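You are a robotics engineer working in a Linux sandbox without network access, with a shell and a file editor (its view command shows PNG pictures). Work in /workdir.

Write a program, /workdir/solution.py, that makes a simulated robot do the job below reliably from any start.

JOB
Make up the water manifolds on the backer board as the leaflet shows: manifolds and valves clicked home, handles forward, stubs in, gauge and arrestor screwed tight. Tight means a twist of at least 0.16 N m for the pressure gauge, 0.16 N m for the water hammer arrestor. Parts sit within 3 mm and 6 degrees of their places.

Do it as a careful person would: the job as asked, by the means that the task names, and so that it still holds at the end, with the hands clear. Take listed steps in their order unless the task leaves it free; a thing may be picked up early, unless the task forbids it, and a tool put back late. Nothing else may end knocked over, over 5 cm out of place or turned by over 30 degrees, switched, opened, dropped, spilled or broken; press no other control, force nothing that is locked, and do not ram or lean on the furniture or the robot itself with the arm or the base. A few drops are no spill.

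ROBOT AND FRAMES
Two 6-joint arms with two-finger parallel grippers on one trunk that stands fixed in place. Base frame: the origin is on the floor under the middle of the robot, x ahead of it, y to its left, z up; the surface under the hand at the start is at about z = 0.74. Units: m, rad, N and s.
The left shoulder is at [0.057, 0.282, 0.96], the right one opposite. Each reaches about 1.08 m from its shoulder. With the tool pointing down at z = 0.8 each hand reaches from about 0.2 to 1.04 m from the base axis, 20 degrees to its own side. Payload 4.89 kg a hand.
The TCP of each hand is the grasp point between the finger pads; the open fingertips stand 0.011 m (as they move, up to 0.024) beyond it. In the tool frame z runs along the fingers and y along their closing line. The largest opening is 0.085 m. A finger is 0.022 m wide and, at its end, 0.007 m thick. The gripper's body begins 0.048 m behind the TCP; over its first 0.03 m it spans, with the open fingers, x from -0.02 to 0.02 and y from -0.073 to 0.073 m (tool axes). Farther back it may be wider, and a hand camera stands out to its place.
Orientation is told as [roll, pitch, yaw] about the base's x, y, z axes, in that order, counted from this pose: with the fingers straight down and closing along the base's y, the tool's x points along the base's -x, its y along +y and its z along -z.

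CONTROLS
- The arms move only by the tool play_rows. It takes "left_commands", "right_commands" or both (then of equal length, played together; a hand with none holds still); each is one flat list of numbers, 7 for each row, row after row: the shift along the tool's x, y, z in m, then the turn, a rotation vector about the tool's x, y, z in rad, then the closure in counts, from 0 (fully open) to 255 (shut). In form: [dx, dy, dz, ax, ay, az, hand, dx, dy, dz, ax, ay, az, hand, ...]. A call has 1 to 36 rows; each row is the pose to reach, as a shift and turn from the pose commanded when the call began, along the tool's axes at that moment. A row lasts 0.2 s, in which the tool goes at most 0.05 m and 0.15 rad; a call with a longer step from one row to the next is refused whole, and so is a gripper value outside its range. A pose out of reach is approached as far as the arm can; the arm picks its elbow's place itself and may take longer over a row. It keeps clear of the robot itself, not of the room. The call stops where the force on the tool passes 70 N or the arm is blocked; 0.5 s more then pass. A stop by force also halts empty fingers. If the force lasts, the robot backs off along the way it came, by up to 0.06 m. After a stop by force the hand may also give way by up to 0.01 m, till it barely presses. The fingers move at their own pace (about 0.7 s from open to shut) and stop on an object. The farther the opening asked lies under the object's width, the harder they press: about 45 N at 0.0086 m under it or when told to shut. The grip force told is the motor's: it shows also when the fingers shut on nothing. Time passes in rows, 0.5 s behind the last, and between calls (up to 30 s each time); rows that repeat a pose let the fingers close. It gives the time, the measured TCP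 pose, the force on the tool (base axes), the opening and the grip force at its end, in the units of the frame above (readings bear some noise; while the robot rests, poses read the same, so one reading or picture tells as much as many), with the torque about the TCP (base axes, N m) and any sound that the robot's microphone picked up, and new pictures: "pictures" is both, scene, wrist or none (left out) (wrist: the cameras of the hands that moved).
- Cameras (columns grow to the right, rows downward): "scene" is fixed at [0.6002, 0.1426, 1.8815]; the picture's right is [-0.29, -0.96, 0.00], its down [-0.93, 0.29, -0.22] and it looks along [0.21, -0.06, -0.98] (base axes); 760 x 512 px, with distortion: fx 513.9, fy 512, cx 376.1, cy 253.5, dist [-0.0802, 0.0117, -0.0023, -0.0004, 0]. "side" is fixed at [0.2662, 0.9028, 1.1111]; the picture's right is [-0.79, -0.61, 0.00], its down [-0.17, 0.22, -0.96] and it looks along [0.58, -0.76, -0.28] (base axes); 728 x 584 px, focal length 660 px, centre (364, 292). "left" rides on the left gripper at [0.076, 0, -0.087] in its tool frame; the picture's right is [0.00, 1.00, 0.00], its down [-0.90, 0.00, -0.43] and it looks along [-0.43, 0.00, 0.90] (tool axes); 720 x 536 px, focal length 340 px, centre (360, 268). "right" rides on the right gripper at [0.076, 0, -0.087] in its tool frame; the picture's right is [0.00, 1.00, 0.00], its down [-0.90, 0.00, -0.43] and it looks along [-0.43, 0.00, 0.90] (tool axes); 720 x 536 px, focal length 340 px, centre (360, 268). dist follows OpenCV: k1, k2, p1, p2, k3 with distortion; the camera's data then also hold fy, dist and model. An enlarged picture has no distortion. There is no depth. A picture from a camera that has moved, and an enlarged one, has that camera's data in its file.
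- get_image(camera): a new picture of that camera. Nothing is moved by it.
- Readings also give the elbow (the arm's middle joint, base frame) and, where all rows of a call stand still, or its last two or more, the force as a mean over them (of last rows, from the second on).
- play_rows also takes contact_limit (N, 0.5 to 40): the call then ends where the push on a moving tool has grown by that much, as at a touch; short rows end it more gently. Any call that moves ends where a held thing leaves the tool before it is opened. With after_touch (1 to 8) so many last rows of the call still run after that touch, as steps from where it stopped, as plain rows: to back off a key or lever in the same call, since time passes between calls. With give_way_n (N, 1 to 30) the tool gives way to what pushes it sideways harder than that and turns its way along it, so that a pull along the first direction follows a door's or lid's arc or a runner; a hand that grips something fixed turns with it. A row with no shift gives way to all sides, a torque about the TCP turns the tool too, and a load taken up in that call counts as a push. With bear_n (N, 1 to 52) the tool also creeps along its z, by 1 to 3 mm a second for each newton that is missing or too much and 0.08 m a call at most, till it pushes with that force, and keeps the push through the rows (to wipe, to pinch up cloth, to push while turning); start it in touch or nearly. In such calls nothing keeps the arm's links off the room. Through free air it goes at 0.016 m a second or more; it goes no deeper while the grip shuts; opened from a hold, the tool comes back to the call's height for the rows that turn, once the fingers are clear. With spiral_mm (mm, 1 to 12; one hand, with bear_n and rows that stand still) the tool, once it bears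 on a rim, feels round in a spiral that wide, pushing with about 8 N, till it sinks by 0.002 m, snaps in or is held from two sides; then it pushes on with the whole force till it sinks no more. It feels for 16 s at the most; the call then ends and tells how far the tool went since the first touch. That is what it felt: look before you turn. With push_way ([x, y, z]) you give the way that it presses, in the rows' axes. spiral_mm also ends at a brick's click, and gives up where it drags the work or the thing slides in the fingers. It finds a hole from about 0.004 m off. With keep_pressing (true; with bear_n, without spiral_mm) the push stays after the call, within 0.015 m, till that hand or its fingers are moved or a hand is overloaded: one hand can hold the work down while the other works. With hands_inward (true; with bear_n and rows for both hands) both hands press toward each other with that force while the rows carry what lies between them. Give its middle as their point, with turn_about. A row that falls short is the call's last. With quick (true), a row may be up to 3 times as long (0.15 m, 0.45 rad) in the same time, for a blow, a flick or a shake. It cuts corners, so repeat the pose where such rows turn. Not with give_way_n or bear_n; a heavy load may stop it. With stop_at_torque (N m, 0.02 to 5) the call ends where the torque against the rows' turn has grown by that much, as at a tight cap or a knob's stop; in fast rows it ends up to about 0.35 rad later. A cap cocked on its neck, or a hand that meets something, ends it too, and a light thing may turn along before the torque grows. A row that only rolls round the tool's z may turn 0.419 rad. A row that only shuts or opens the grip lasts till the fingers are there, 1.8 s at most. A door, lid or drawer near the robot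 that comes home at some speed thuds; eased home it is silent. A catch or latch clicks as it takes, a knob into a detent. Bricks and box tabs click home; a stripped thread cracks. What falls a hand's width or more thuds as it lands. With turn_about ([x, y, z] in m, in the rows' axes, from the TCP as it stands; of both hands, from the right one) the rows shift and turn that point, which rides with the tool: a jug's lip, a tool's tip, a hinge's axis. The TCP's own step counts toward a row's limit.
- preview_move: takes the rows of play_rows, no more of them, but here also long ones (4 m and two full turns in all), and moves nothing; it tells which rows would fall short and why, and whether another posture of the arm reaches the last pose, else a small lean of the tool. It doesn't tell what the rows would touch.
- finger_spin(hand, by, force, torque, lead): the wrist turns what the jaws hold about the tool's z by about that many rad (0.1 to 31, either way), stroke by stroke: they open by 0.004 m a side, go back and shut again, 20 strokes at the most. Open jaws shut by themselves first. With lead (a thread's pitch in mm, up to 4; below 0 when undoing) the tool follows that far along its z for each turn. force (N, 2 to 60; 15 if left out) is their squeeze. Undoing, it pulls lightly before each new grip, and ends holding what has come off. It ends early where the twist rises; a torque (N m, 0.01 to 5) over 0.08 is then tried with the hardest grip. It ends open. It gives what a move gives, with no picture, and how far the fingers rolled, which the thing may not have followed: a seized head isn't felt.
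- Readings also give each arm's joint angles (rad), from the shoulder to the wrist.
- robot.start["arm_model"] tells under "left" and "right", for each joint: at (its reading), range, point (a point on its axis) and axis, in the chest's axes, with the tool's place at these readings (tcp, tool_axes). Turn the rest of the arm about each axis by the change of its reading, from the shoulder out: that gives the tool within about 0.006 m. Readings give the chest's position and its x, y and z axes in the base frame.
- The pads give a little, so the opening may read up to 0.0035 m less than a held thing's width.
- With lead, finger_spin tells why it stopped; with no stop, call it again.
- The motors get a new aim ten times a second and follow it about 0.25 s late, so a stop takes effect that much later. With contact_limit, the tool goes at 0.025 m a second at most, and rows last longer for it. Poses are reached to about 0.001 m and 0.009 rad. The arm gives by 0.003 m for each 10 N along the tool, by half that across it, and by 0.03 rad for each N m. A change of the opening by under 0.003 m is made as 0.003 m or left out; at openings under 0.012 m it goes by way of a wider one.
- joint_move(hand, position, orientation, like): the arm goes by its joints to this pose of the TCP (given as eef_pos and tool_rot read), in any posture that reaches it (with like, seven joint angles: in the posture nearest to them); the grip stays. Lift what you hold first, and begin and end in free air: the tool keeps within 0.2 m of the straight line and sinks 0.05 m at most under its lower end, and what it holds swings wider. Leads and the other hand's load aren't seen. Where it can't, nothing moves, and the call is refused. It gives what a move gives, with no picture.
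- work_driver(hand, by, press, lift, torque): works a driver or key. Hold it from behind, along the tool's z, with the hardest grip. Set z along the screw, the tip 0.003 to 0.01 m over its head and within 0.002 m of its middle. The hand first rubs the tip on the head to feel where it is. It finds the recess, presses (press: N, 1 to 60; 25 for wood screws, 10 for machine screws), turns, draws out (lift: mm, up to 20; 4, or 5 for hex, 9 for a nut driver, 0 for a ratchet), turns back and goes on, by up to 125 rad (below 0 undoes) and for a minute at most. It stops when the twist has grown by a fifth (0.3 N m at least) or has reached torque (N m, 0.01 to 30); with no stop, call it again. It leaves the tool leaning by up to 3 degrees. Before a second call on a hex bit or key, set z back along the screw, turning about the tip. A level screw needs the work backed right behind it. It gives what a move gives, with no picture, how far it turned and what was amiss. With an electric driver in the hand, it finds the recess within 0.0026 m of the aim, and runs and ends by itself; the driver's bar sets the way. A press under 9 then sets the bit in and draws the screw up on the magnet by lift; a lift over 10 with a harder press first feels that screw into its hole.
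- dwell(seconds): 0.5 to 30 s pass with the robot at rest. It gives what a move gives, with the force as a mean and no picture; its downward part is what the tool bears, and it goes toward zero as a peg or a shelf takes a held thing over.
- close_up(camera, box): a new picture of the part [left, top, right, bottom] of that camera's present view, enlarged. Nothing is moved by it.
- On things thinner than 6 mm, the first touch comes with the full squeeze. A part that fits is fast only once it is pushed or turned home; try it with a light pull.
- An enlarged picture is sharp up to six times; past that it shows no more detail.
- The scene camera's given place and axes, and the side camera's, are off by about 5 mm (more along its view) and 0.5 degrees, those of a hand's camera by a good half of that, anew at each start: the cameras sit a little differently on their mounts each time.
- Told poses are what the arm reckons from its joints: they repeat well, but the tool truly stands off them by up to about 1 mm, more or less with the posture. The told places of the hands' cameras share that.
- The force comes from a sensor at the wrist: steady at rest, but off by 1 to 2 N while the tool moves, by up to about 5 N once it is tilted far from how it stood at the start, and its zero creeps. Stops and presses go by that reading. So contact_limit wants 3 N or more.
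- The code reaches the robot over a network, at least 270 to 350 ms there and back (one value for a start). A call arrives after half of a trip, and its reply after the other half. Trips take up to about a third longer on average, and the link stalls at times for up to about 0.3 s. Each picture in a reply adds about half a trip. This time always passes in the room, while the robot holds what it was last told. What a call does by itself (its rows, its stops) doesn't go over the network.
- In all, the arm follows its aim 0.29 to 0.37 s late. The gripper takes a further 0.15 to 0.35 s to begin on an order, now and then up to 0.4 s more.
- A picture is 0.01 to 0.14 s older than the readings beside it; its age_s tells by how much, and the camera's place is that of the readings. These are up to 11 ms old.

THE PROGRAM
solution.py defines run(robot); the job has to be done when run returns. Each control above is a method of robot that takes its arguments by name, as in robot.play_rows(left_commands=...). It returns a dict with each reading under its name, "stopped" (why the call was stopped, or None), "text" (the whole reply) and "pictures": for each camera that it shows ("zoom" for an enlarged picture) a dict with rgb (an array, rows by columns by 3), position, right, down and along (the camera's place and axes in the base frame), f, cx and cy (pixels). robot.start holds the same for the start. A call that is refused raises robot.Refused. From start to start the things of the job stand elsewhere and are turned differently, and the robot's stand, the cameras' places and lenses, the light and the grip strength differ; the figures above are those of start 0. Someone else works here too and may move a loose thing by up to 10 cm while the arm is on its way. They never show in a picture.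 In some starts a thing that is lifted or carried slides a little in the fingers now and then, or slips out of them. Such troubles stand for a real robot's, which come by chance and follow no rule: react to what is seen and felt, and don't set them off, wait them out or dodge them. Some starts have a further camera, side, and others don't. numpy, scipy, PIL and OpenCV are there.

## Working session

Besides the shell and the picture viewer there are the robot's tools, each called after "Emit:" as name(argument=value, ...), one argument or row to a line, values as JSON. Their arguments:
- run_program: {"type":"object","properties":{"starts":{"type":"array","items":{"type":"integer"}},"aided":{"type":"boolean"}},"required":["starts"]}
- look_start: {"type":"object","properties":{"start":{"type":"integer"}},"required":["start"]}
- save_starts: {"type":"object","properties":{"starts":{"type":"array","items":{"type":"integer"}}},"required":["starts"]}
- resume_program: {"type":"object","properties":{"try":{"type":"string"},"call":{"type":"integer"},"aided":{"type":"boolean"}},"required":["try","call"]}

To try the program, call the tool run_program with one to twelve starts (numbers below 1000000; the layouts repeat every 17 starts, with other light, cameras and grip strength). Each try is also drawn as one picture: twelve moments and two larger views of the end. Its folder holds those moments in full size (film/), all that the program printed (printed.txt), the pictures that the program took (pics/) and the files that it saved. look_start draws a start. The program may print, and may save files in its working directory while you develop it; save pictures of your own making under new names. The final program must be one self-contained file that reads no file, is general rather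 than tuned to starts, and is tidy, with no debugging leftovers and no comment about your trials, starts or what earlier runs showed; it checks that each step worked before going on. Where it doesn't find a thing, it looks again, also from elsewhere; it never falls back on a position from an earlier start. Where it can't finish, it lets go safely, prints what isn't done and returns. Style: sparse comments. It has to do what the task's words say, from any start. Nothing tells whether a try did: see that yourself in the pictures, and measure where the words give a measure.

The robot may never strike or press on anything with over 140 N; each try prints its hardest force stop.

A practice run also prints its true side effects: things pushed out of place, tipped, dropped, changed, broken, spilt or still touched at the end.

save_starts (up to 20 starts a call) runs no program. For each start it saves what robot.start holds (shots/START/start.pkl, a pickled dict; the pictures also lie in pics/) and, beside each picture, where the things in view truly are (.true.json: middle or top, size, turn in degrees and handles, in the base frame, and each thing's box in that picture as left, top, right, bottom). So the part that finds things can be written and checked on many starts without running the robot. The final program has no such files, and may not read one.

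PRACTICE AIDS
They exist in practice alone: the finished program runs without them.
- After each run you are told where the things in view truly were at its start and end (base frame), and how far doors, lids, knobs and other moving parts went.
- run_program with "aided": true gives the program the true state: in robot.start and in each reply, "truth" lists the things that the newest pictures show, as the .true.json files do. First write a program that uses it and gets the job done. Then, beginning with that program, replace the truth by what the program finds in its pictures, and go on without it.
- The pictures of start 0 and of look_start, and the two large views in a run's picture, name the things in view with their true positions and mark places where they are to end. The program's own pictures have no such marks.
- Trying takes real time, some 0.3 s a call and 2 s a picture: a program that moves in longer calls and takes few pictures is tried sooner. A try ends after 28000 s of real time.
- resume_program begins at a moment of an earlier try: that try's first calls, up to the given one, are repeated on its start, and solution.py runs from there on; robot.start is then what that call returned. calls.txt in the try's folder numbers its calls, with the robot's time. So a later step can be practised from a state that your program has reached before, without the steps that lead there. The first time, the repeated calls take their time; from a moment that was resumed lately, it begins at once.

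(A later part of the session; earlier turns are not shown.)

View /workdir/tmp/m0.png

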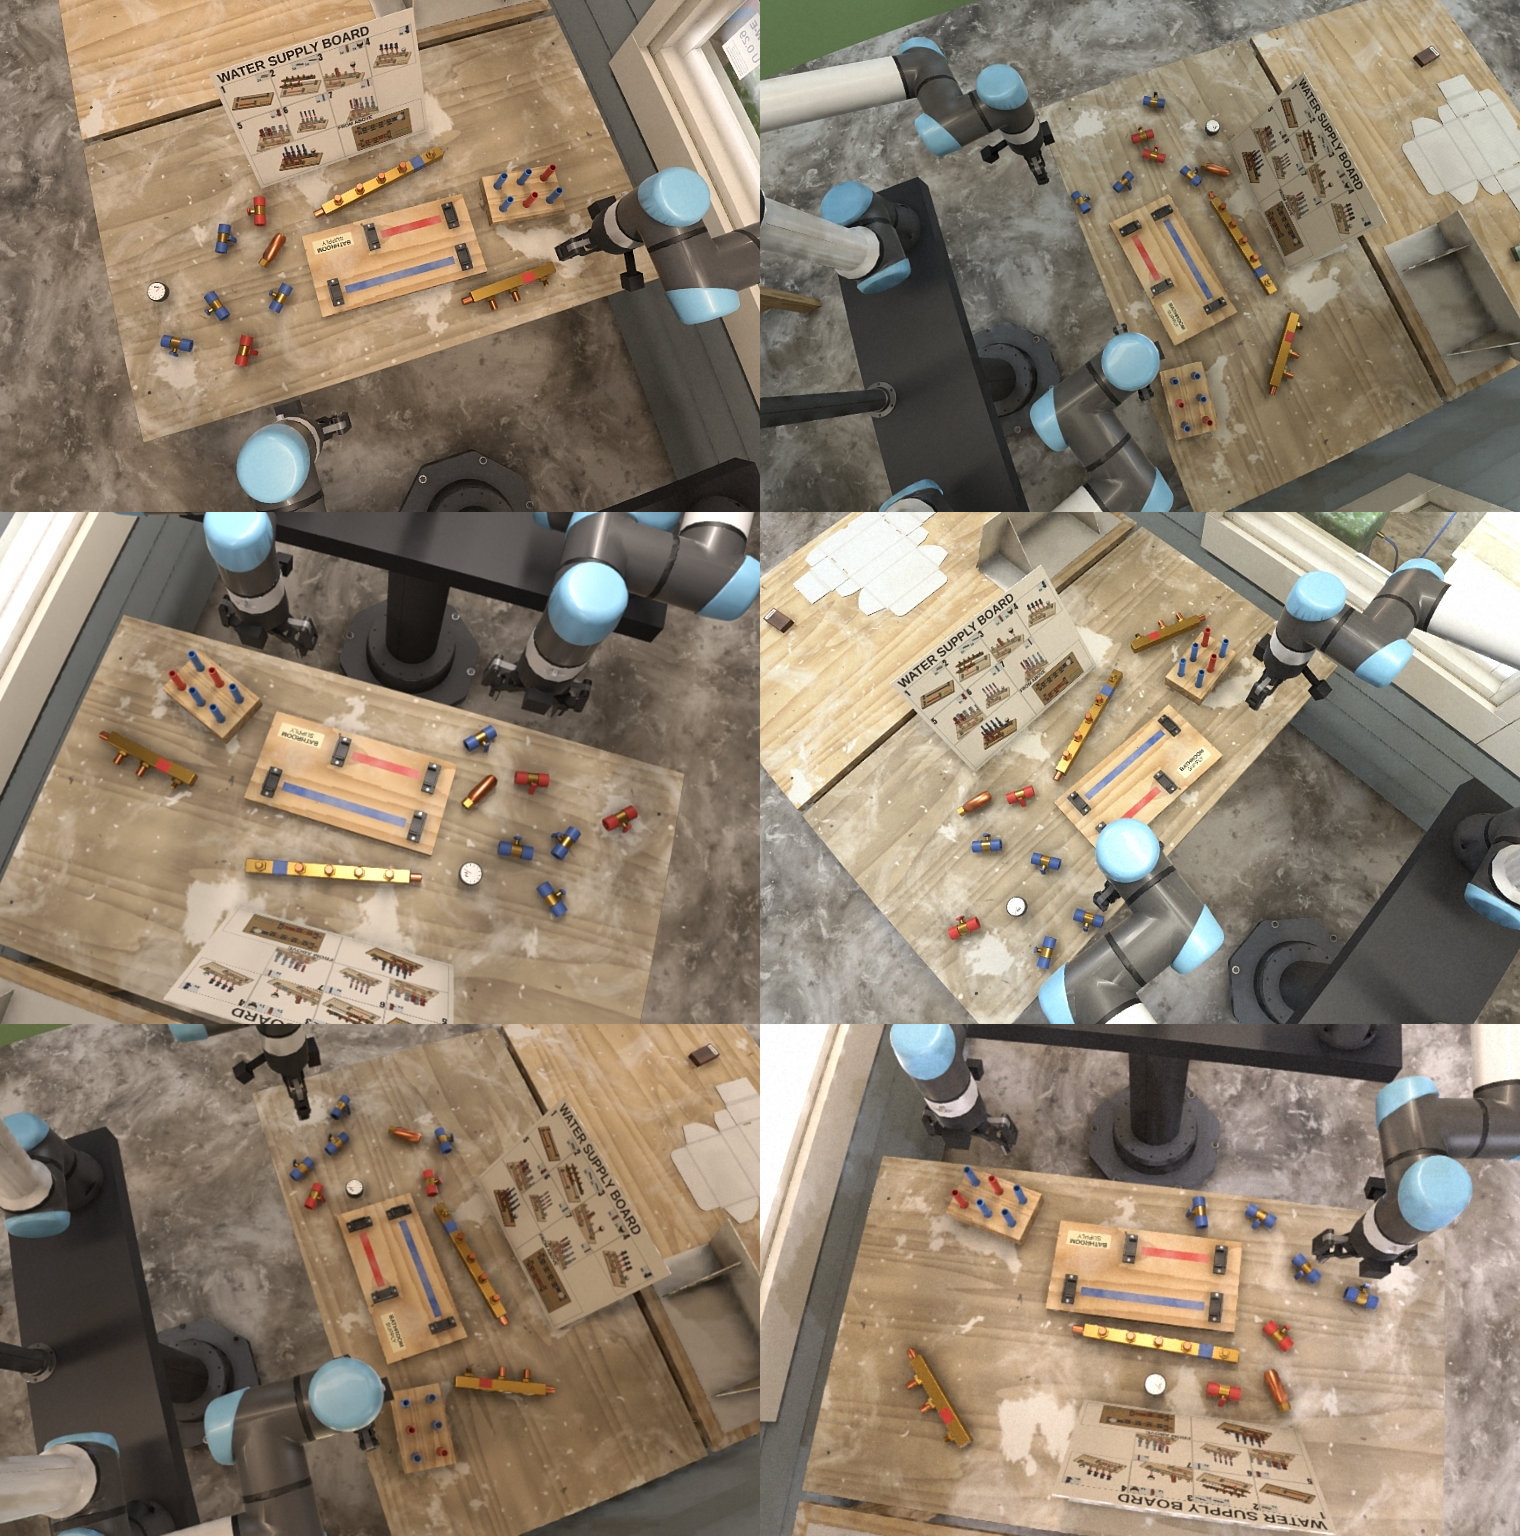

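View /workdir/tmp/m1.png

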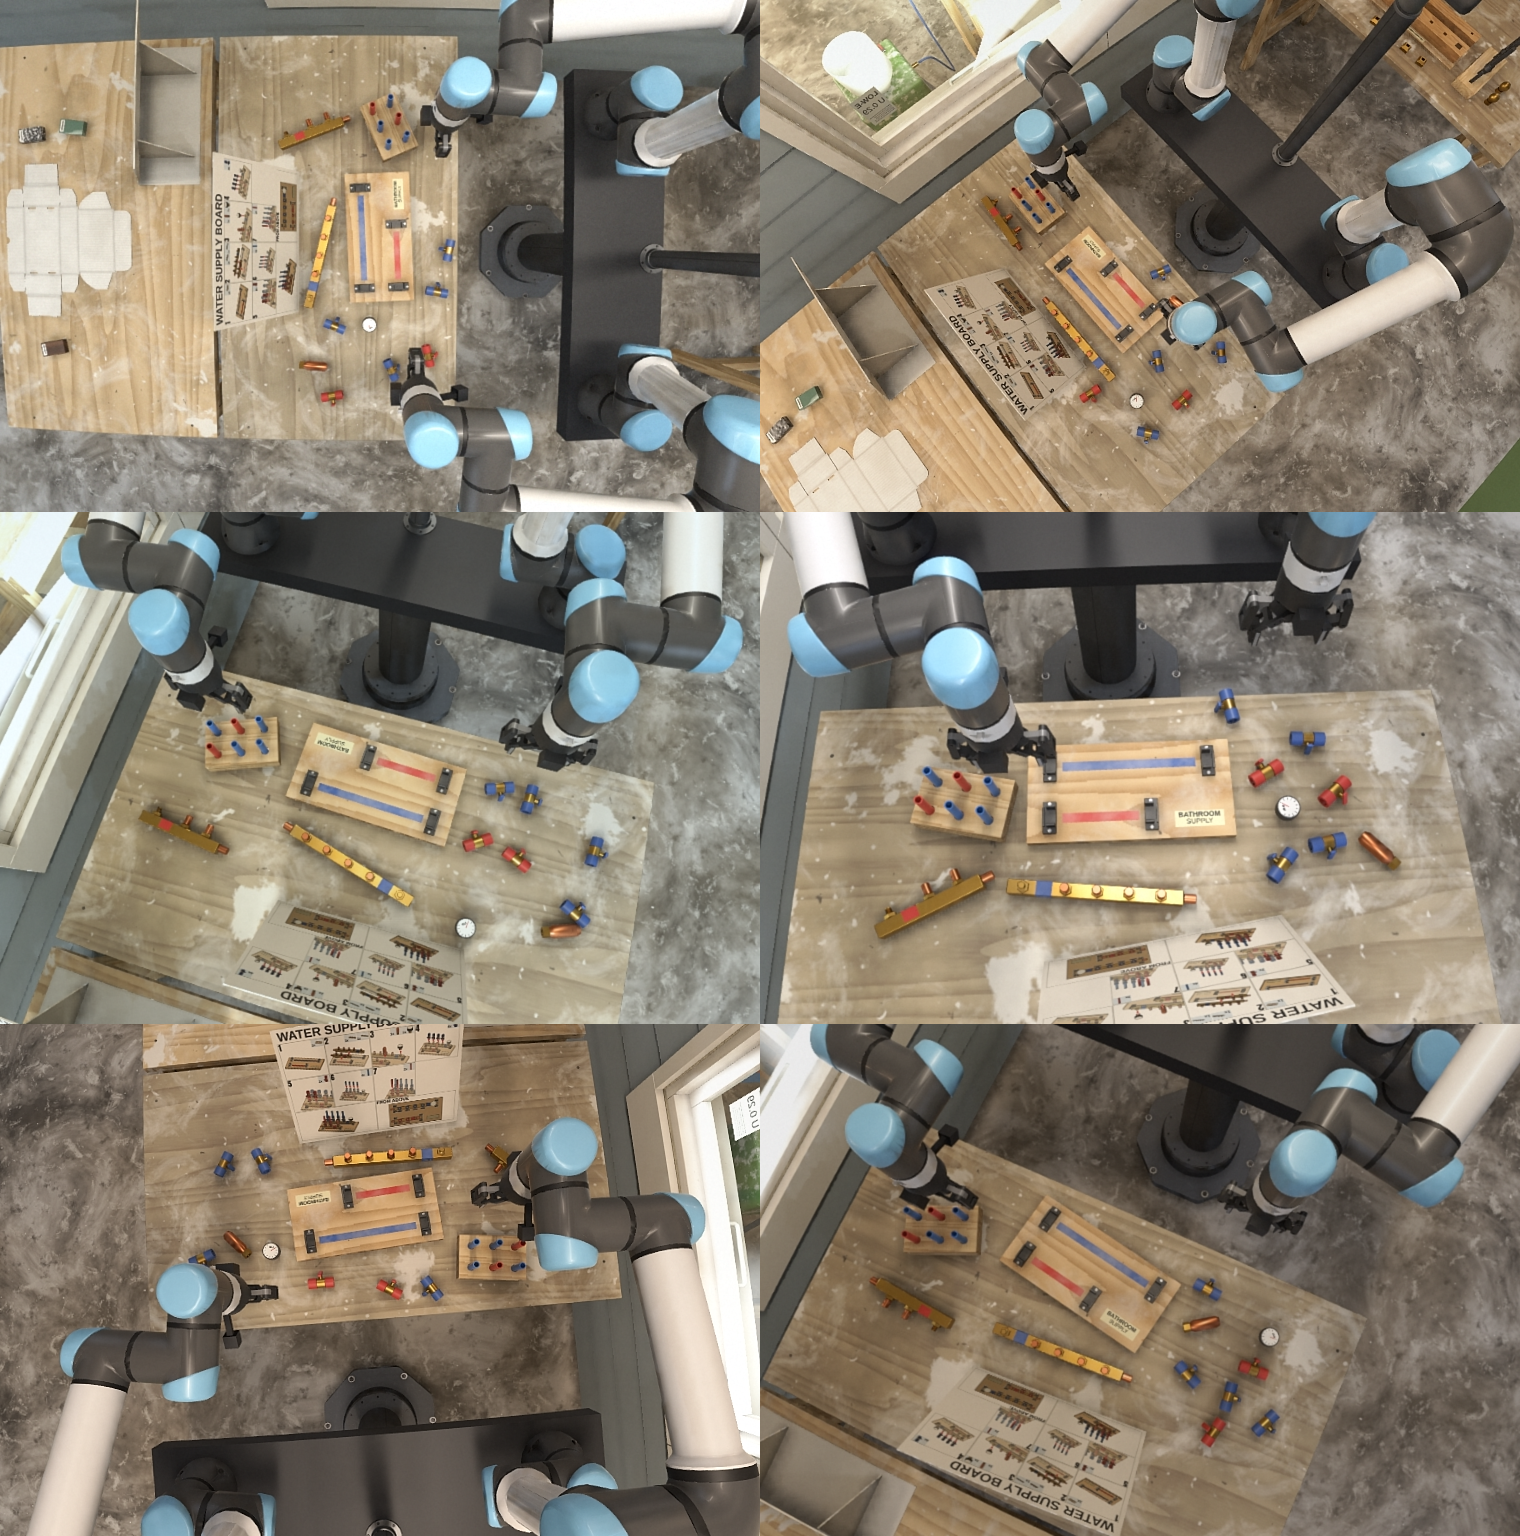

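View /workdir/tmp/m2.png

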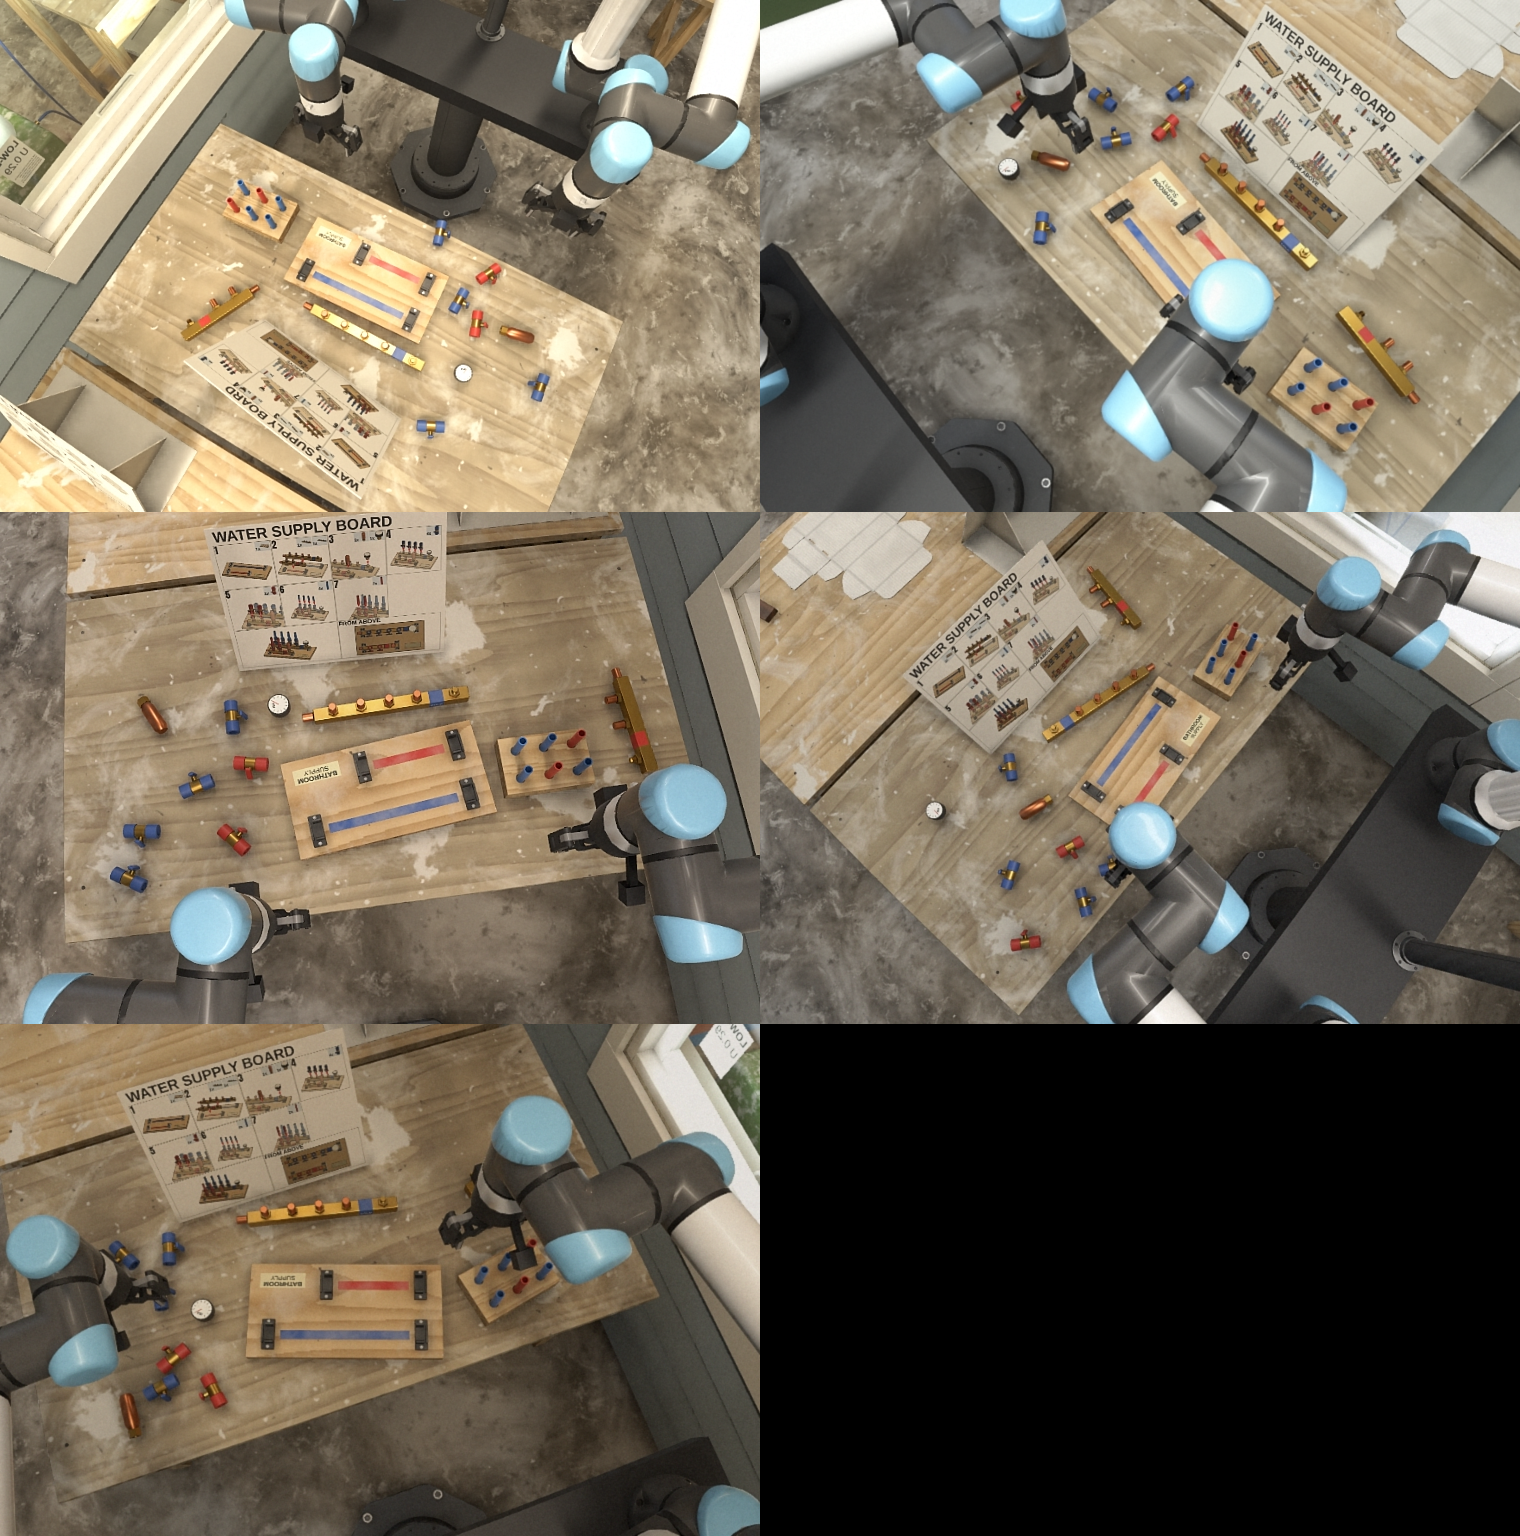

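```bash
cd /workdir; python3 -c "
import json,pickle
for i in range(17):
    d=pickle.load(open(f'shots/{i}/start.pkl','rb'))
    th={}
    for c in ['scene','left','right','side']:
        try: t=json.load(open(f'shots/{i}/pics/000_{c}.true.json'))['things']
        except: continue
        for x in t: th[(x['name'],tuple(x['centre']))]=x
    print('==',i,d['left_eef_pos'],d['right_eef_pos'],d['chest position'],list(d['pictures']), d['pictures']['scene']['position'], d['pictures']['scene']['f'])
    s=''
    for k,x in sorted(th.items()):
        if x['name']=='pipe stub': continue
        n=''.join(w[0] for w in x['name'].split())
        s+=f\"{n}({x['centre'][0]:.2f},{x['centre'][1]:.2f},{x['yaw']:.0f}) \"
    print(s, [x['centre'][2] for k,x in th.items() if k[0]=='backer board'])
"
cat > solution.py <<'EOF'
def run(robot):
    print(robot.start.get('truth'))
    print([m for m in dir(robot) if not m.startswith('_')])
    for box in ([120,140,260,250],[220,140,360,250],[140,220,280,330],[240,220,380,330]):
        r = robot.close_up(camera='side', box=box)
        print({k:(v if k!='rgb' else v.shape) for k,v in r['pictures']['zoom'].items()})
    for box in ([210,40,340,128],[300,10,430,98],[230,100,360,188],[310,75,440,163]):
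        r = robot.close_up(camera='scene', box=box)
        print({k:(v if k!='rgb' else v.shape) for k,v in r['pictures']['zoom'].items()})
    print(r['text'], r.keys())
EOF
```

```text
== 0 [0.5367, 0.2746, 1.0238] [0.6846, -0.2783, 1.0096] [0.0001, -0.0, 0.9601] ['scene', 'right', 'left', 'side'] [0.6002 0.1426 1.8815] 513.9
bb(0.82,0.03,88) cm(1.00,0.01,-79) csv(0.77,0.55,-28) csv(0.81,0.30,-135) csv(0.83,0.44,-70) csv(0.97,0.38,68) hm(0.67,-0.20,-88) hsv(0.71,0.40,62) hsv(1.01,0.30,-103) pg(0.90,0.55,74)  [0.76]
== 1 [0.5036, 0.3442, 1.0078] [0.5409, -0.1459, 1.0293] [-0.0002, 0.0002, 0.96] ['scene', 'right', 'left', 'side'] [ 0.5439 -0.1527  1.8979] 431.5
bb(0.73,0.05,-84) cm(0.94,0.05,-83) csv(0.57,0.32,-168) csv(0.70,0.33,117) csv(0.89,0.55,-124) csv(0.90,0.28,-158) hm(0.92,-0.28,48) hsv(0.81,0.46,-93) hsv(0.82,0.38,-129) pg(1.00,0.39,37)  [0.76]
== 2 [0.5392, 0.271, 1.0692] [0.5451, -0.1301, 1.0377] [-0.0002, -0.0001, 0.9601] ['scene', 'right', 'left', 'side'] [0.9375 0.1495 1.8899] 605.1
bb(0.66,0.03,-90) cm(0.84,0.05,-77) csv(0.50,0.25,-133) csv(0.65,0.45,67) csv(0.69,0.37,5) csv(0.76,0.46,-40) hm(0.74,-0.39,80) hsv(0.56,0.37,-169) hsv(0.58,0.56,-138) pg(0.77,0.29,29)  [0.76]
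== 3 [0.5967, 0.19, 1.0137] [0.6417, -0.2576, 1.0271] [0.0, -0.0001, 0.96] ['scene', 'right', 'left', 'side'] [0.5226 0.2593 1.8714] 490.0
bb(0.76,-0.02,-94) cm(0.95,-0.04,-74) csv(0.62,0.30,-63) csv(0.65,0.42,-151) csv(0.78,0.28,-61) csv(0.92,0.34,138) hm(1.00,-0.38,69) hsv(0.81,0.50,158) hsv(0.94,0.21,-27) pg(0.75,0.39,-91)  [0.76]
== 4 [0.6351, 0.2685, 1.0594] [0.5656, -0.314, 1.0476] [-0.0, -0.0, 0.9599] ['scene', 'right', 'left', 'side'] [ 0.5797 -0.3516  1.8617] 492.2
bb(0.74,-0.05,-90) cm(0.91,-0.08,97) csv(0.60,0.30,-58) csv(0.71,0.34,-63) csv(0.76,0.43,135) csv(0.98,0.25,177) hm(0.88,-0.36,155) hsv(0.62,0.20,140) hsv(0.90,0.15,169) pg(0.71,0.19,-60)  [0.76]
== 5 [0.6966, 0.3725, 1.0105] [0.5625, -0.2615, 0.9982] [-0.0, 0.0002, 0.9599] ['scene', 'right', 'left', 'side'] [0.9897 0.065  1.8882] 575.0
bb(0.70,0.04,-90) cm(0.83,0.08,87) csv(0.54,0.27,155) csv(0.55,0.13,102) csv(0.65,0.36,136) csv(0.68,0.49,-15) hm(1.00,-0.34,41) hsv(0.78,0.33,-40) hsv(0.92,0.22,176) pg(0.91,0.09,-175)  [0.76]
== 6 [0.6555, 0.2432, 1.0689] [0.5895, -0.3135, 0.9857] [-0.0001, 0.0001, 0.9599] ['scene', 'right', 'left', 'side'] [ 0.7399 -0.0472  1.9017] 387.4
bb(0.72,-0.06,-87) cm(0.90,-0.01,77) csv(0.53,-0.03,169) csv(0.55,0.09,80) csv(0.68,0.33,24) csv(0.85,0.20,68) hm(0.92,-0.39,21) hsv(0.57,0.29,13) hsv(0.86,0.43,-80) pg(0.75,0.19,-144)  [0.76]
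== 7 [0.5724, 0.1674, 0.9843] [0.562, -0.3073, 1.0055] [-0.0002, -0.0002, 0.9599] ['scene', 'right', 'left', 'side'] [0.6539 0.1079 1.9364] 373.0
bb(0.65,-0.05,-89) cm(0.82,0.01,91) csv(0.48,0.03,-107) csv(0.51,0.33,143) csv(0.68,0.22,149) csv(0.84,0.37,-143) hm(0.76,-0.44,-94) hsv(0.69,0.37,-88) hsv(0.89,0.17,-97) pg(0.80,0.27,9)  [0.76]
== 8 [0.5796, 0.3506, 1.083] [0.6195, -0.2249, 1.0396] [0.0, -0.0, 0.96] ['scene', 'right', 'left', 'side'] [0.9008 0.1622 1.9116] 519.7
bb(0.62,0.08,-92) cm(0.82,0.06,74) csv(0.56,0.36,-160) csv(0.57,0.44,-95) csv(0.65,0.60,-97) csv(0.79,0.58,-27) hm(0.84,-0.31,-97) hsv(0.69,0.33,33) hsv(0.70,0.43,-23) pg(0.88,0.35,-52)  [0.76]
== 9 [0.5225, 0.2805, 1.0854] [0.6583, -0.1285, 0.988] [-0.0, -0.0001, 0.96] ['scene', 'right', 'left', 'side'] [0.9976 0.055  1.8356] 617.5
bb(0.64,0.05,90) cm(0.83,-0.01,-96) csv(0.47,0.24,99) csv(0.55,0.39,176) csv(0.76,0.40,-171) csv(0.78,0.31,49) hm(0.82,-0.30,-65) hsv(0.61,0.30,29) hsv(0.66,0.43,-141) pg(0.69,0.33,12)  [0.76]
== 10 [0.5111, 0.2305, 0.9962] [0.6523, -0.2895, 1.0478] [-0.0001, 0.0001, 0.96] ['scene', 'right', 'left', 'side'] [ 0.4604 -0.0304  1.8897] 441.8
bb(0.71,-0.02,94) cm(0.85,-0.09,-90) csv(0.50,-0.17,-57) csv(0.62,0.41,19) csv(0.87,0.34,61) csv(0.88,0.24,113) hm(0.78,-0.42,-134) hsv(0.52,-0.07,148) hsv(0.55,0.11,-180) pg(0.63,0.23,74)  [0.76]
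== 11 [0.5237, 0.1982, 1.0295] [0.7075, -0.3385, 0.9997] [-0.0001, -0.0, 0.96] ['scene', 'right', 'left', 'side'] [0.8286 0.0986 1.9307] 514.0
bb(0.71,-0.07,80) cm(0.90,-0.04,-86) csv(0.63,0.20,-5) csv(0.82,0.23,-24) csv(0.84,0.34,-83) csv(0.86,0.44,-114) hm(0.95,-0.42,86) hsv(0.75,0.36,3) hsv(0.92,0.33,78) pg(0.68,0.36,-132)  [0.76]
== 12 [0.5403, 0.3401, 1.0569] [0.5832, -0.1411, 1.0328] [-0.0001, 0.0002, 0.96] ['scene', 'right', 'left', 'side'] [0.9874 0.1864 1.8892] 458.8
bb(0.75,0.03,-88) cm(0.88,0.09,90) csv(0.55,0.15,-75) csv(0.69,0.27,-93) csv(0.80,0.53,94) csv(1.00,0.34,-156) hm(1.00,-0.26,-26) hsv(0.60,0.31,-118) hsv(0.72,0.34,-73) pg(0.85,0.35,-56)  [0.76]
== 13 [0.6899, 0.2206, 1.0291] [0.5894, -0.2045, 1.079] [0.0, 0.0001, 0.96] ['scene', 'right', 'left', 'side'] [ 0.4319 -0.2523  1.8791] 591.7
bb(0.77,-0.01,85) cm(0.95,-0.05,-92) csv(0.60,0.22,135) csv(0.84,0.27,-120) csv(0.90,0.37,-170) csv(1.04,0.26,89) hm(0.91,-0.43,82) hsv(0.76,0.49,-93) hsv(0.94,0.21,95) pg(0.62,0.36,-45)  [0.76]
== 14 [0.524, 0.1983, 0.9893] [0.5804, -0.2858, 1.0296] [0.0002, -0.0, 0.9599] ['scene', 'right', 'left', 'side'] [0.5039 0.0275 1.8974] 613.3
bb(0.76,-0.02,97) cm(0.92,-0.04,-88) csv(0.65,0.48,150) csv(0.72,0.46,-8) csv(0.81,0.35,-164) csv(0.94,0.26,91) hm(0.83,-0.51,-176) hsv(0.70,0.28,132) hsv(0.83,0.24,-11) pg(0.94,0.17,-171)  [0.76]
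== 15 [0.5117, 0.2287, 1.0681] [0.5122, -0.2281, 1.0415] [0.0002, 0.0001, 0.9599] ['scene', 'right', 'left', 'side'] [0.4806 0.2813 1.905 ] 488.4
bb(0.66,0.02,-85) cm(0.84,-0.01,76) csv(0.54,0.38,56) csv(0.55,0.28,148) csv(0.72,0.45,-156) csv(0.90,0.27,-129) hm(1.01,-0.25,166) hsv(0.59,0.53,139) hsv(0.65,0.31,-21) pg(0.95,0.45,-49)  [0.76]
== 16 [0.6709, 0.3237, 0.9888] [0.5777, -0.2216, 1.0898] [-0.0, 0.0001, 0.9599] ['scene', 'right', 'left', 'side'] [0.3192 0.0395 1.9115] 610.6
bb(0.62,-0.00,71) cm(0.84,-0.01,-102) csv(0.58,0.37,11) csv(0.77,0.33,85) csv(0.86,0.29,78) csv(0.87,0.39,-61) hm(0.81,-0.43,98) hsv(0.55,0.29,-79) hsv(0.64,0.34,-158) pg(0.70,0.26,-127)  [0.76]
```

Emit:
run_program(
  starts=[0],
  aided=true,
)

```text
start 0: the program ran to its end; ended at 4 s after 8 calls; force stops 0; side effects: none; picture: runs/002_start0/film.png
truly, at the start (base frame, m): backer board middle [0.825, 0.027, 0.76], turned 88.0 degrees; pipe stub middle [0.847, -0.237, 0.797], turned 173.0 degrees; pipe stub middle [0.894, -0.298, 0.797], turned 173.0 degrees; pipe stub middle [0.834, -0.347, 0.797], turned 173.0 degrees; pipe stub middle [0.901, -0.244, 0.797], turned 173.0 degrees; pipe stub middle [0.841, -0.292, 0.797], turned 173.0 degrees; pipe stub middle [0.888, -0.353, 0.797], turned 173.0 degrees; cold manifold middle [0.996, 0.008, 0.768], turned -79.0 degrees; cold shutoff valve middle [0.973, 0.379, 0.755], turned 68.0 degrees; cold shutoff valve middle [0.81, 0.3, 0.755], turned -135.0 degrees; cold shutoff valve middle [0.769, 0.545, 0.755], turned -28.0 degrees; cold shutoff valve middle [0.827, 0.443, 0.755], turned -70.0 degrees; pressure gauge middle [0.895, 0.549, 0.761], turned 74.0 degrees; hot manifold middle [0.669, -0.196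, 0.753], turned -88.0 degrees; hot shutoff valve middle [1.014, 0.296, 0.755], turned -103.0 degrees; hot shutoff valve middle [0.714, 0.397, 0.755], turned 62.0 degrees
truly, at the end (base frame, m): backer board middle [0.825, 0.027, 0.76], turned 88.0 degrees; pipe stub middle [0.847, -0.237, 0.797], turned 173.0 degrees; pipe stub middle [0.894, -0.298, 0.797], turned 173.0 degrees; pipe stub middle [0.834, -0.347, 0.797], turned 173.0 degrees; pipe stub middle [0.901, -0.244, 0.797], turned 173.0 degrees; pipe stub middle [0.841, -0.292, 0.797], turned 173.0 degrees; pipe stub middle [0.888, -0.353, 0.797], turned 173.0 degrees; cold manifold middle [0.996, 0.008, 0.768], turned -79.0 degrees; cold shutoff valve middle [0.973, 0.379, 0.755], turned 68.0 degrees; cold shutoff valve middle [0.81, 0.3, 0.755], turned -135.0 degrees; cold shutoff valve middle [0.769, 0.545, 0.755], turned -28.0 degrees; cold shutoff valve middle [0.827, 0.443, 0.755], turned -70.0 degrees; pressure gauge middle [0.895, 0.549, 0.761], turned 74.0 degrees; hot manifold middle [0.669, -0.196, 0.753], turned -88.0 degrees; hot shutoff valve middle [1.014, 0.296, 0.755], turned -103.0 degrees; hot shutoff valve middle [0.714, 0.397, 0.755], turned 62.0 degrees
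 'centre': [1.014, 0.296, 0.755], 'size': [0.034, 0.042, 0.064], 'yaw': -103.0, 'tilt': 90, 'foot_top_z': [0.734, 0.775]}, {'name': 'hot shutoff valve', 'centre': [0.714, 0.397, 0.755], 'size': [0.034, 0.042, 0.064], 'yaw': 62.0, 'tilt': 90, 'foot_top_z': [0.732, 0.779]}]
['Refused', 'start']
{'position': array([0.2662, 0.9028, 1.1111]), 'right': array([-0.7925, -0.6098,  0.    ]), 'down': array([-0.1722,  0.2238, -0.9593]), 'along': array([ 0.585 , -0.7603, -0.2824]), 'f': 3432.2, 'cx': 1268.8, 'cy': 796.4, 'age_s': 0.098, 'rgb': (584, 728, 3)}
{'position': array([0.2662, 0.9028, 1.1111]), 'right': array([-0.7925, -0.6098,  0.    ]), 'down': array([-0.1722,  0.2238, -0.9593]), 'along': array([ 0.585 , -0.7603, -0.2824]), 'f': 3432.2, 'cx': 748.8, 'cy': 796.4, 'age_s': 0.123, 'rgb': (584, 728, 3)}
{'position': array([0.2662, 0.9028, 1.1111]), 'right': array([-0.7925, -0.6098,  0.    ]), 'down': array([-0.1722,  0.2238, -0.9593]), 'along': array([ 0.585 , -0.7603, -0.2824]), 'f': 3432.2, 'cx': 1164.8, 'cy': 380.4, 'age_s': 0.105, 'rgb': (584, 728, 3)}
{'position': array([0.2662, 0.9028, 1.1111]), 'right': array([-0.7925, -0.6098,  0.    ]), 'down': array([-0.1722,  0.2238, -0.9593]), 'along': array([ 0.585 , -0.7603, -0.2824]), 'f': 3432.2, 'cx': 644.8, 'cy': 380.4, 'age_s': 0.1, 'rgb': (584, 728, 3)}
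{'position': array([0.6002, 0.1426, 1.8815]), 'right': array([-0.2949, -0.9555,  0.    ]), 'down': array([-0.9325,  0.2878, -0.218 ]), 'along': array([ 0.2083, -0.0643, -0.9759]), 'f': 2856.2, 'cx': 951.2, 'cy': 1213.2, 'age_s': 0.122, 'rgb': (511, 760, 3)}
{'position': array([0.6002, 0.1426, 1.8815]), 'right': array([-0.2949, -0.9555,  0.    ]), 'down': array([-0.9325,  0.2878, -0.218 ]), 'along': array([ 0.2083, -0.0643, -0.9759]), 'f': 2870.0, 'cx': 442.8, 'cy': 1387.2, 'age_s': 0.117, 'rgb': (511, 760, 3)}
{'position': array([0.6002, 0.1426, 1.8815]), 'right': array([-0.2949, -0.9555,  0.    ]), 'down': array([-0.9325,  0.2878, -0.218 ]), 'along': array([ 0.2083, -0.0643, -0.9759]), 'f': 2920.7, 'cx': 845.6, 'cy': 884.8, 'age_s': 0.099, 'rgb': (511, 760, 3)}
{'position': array([0.6002, 0.1426, 1.8815]), 'right': array([-0.2949, -0.9555,  0.    ]), 'down': array([-0.9325,  0.2878, -0.218 ]), 'along': array([ 0.2083, -0.0643, -0.9759]), 'f': 2926.5, 'cx': 386.0, 'cy': 1028.8, 'age_s': 0.104, 'rgb': (511, 760, 3)}
5.69 times; it has an f, cx and cy of its own dict_keys(['stopped', 'text', '5.69 times; it has an f, cx and cy of its own', 'truth', 'pictures'])
```

```bash
cd /workdir; ls runs runs/*/ runs/*/pics; cat runs/002_start0/calls.txt; python3 -c "
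from PIL import Image
import glob
fs=sorted(glob.glob('runs/002_start0/pics/*zoom*.png'))
print(fs)
W=Image.new('RGB',(1520,1022))
for k,f in enumerate(fs[4:8]): W.paste(Image.open(f),((k%2)*760,(k//2)*511))
W.save('tmp/a.png')
"
```

```text
runs:
002_start0

runs/002_start0/:
calls.txt
film
film.png
pics
printed.txt
solution.py

runs/002_start0/pics:
000_left.json
000_left.png
000_right.json
000_right.png
000_scene.json
000_scene.png
000_side.json
000_side.png
001_zoom.json
001_zoom.png
002_zoom.json
002_zoom.png
003_zoom.json
003_zoom.png
004_zoom.json
004_zoom.png
005_zoom.json
005_zoom.png
006_zoom.json
006_zoom.png
007_zoom.json
007_zoom.png
008_zoom.json
008_zoom.png
1 0.2 s close_up
2 0.7 s close_up
3 1.2 s close_up
4 1.7 s close_up
5 2.1 s close_up
6 2.6 s close_up
7 3.0 s close_up
8 3.5 s close_up
['runs/002_start0/pics/001_zoom.png', 'runs/002_start0/pics/002_zoom.png', 'runs/002_start0/pics/003_zoom.png', 'runs/002_start0/pics/004_zoom.png', 'runs/002_start0/pics/005_zoom.png', 'runs/002_start0/pics/006_zoom.png', 'runs/002_start0/pics/007_zoom.png', 'runs/002_start0/pics/008_zoom.png']
```

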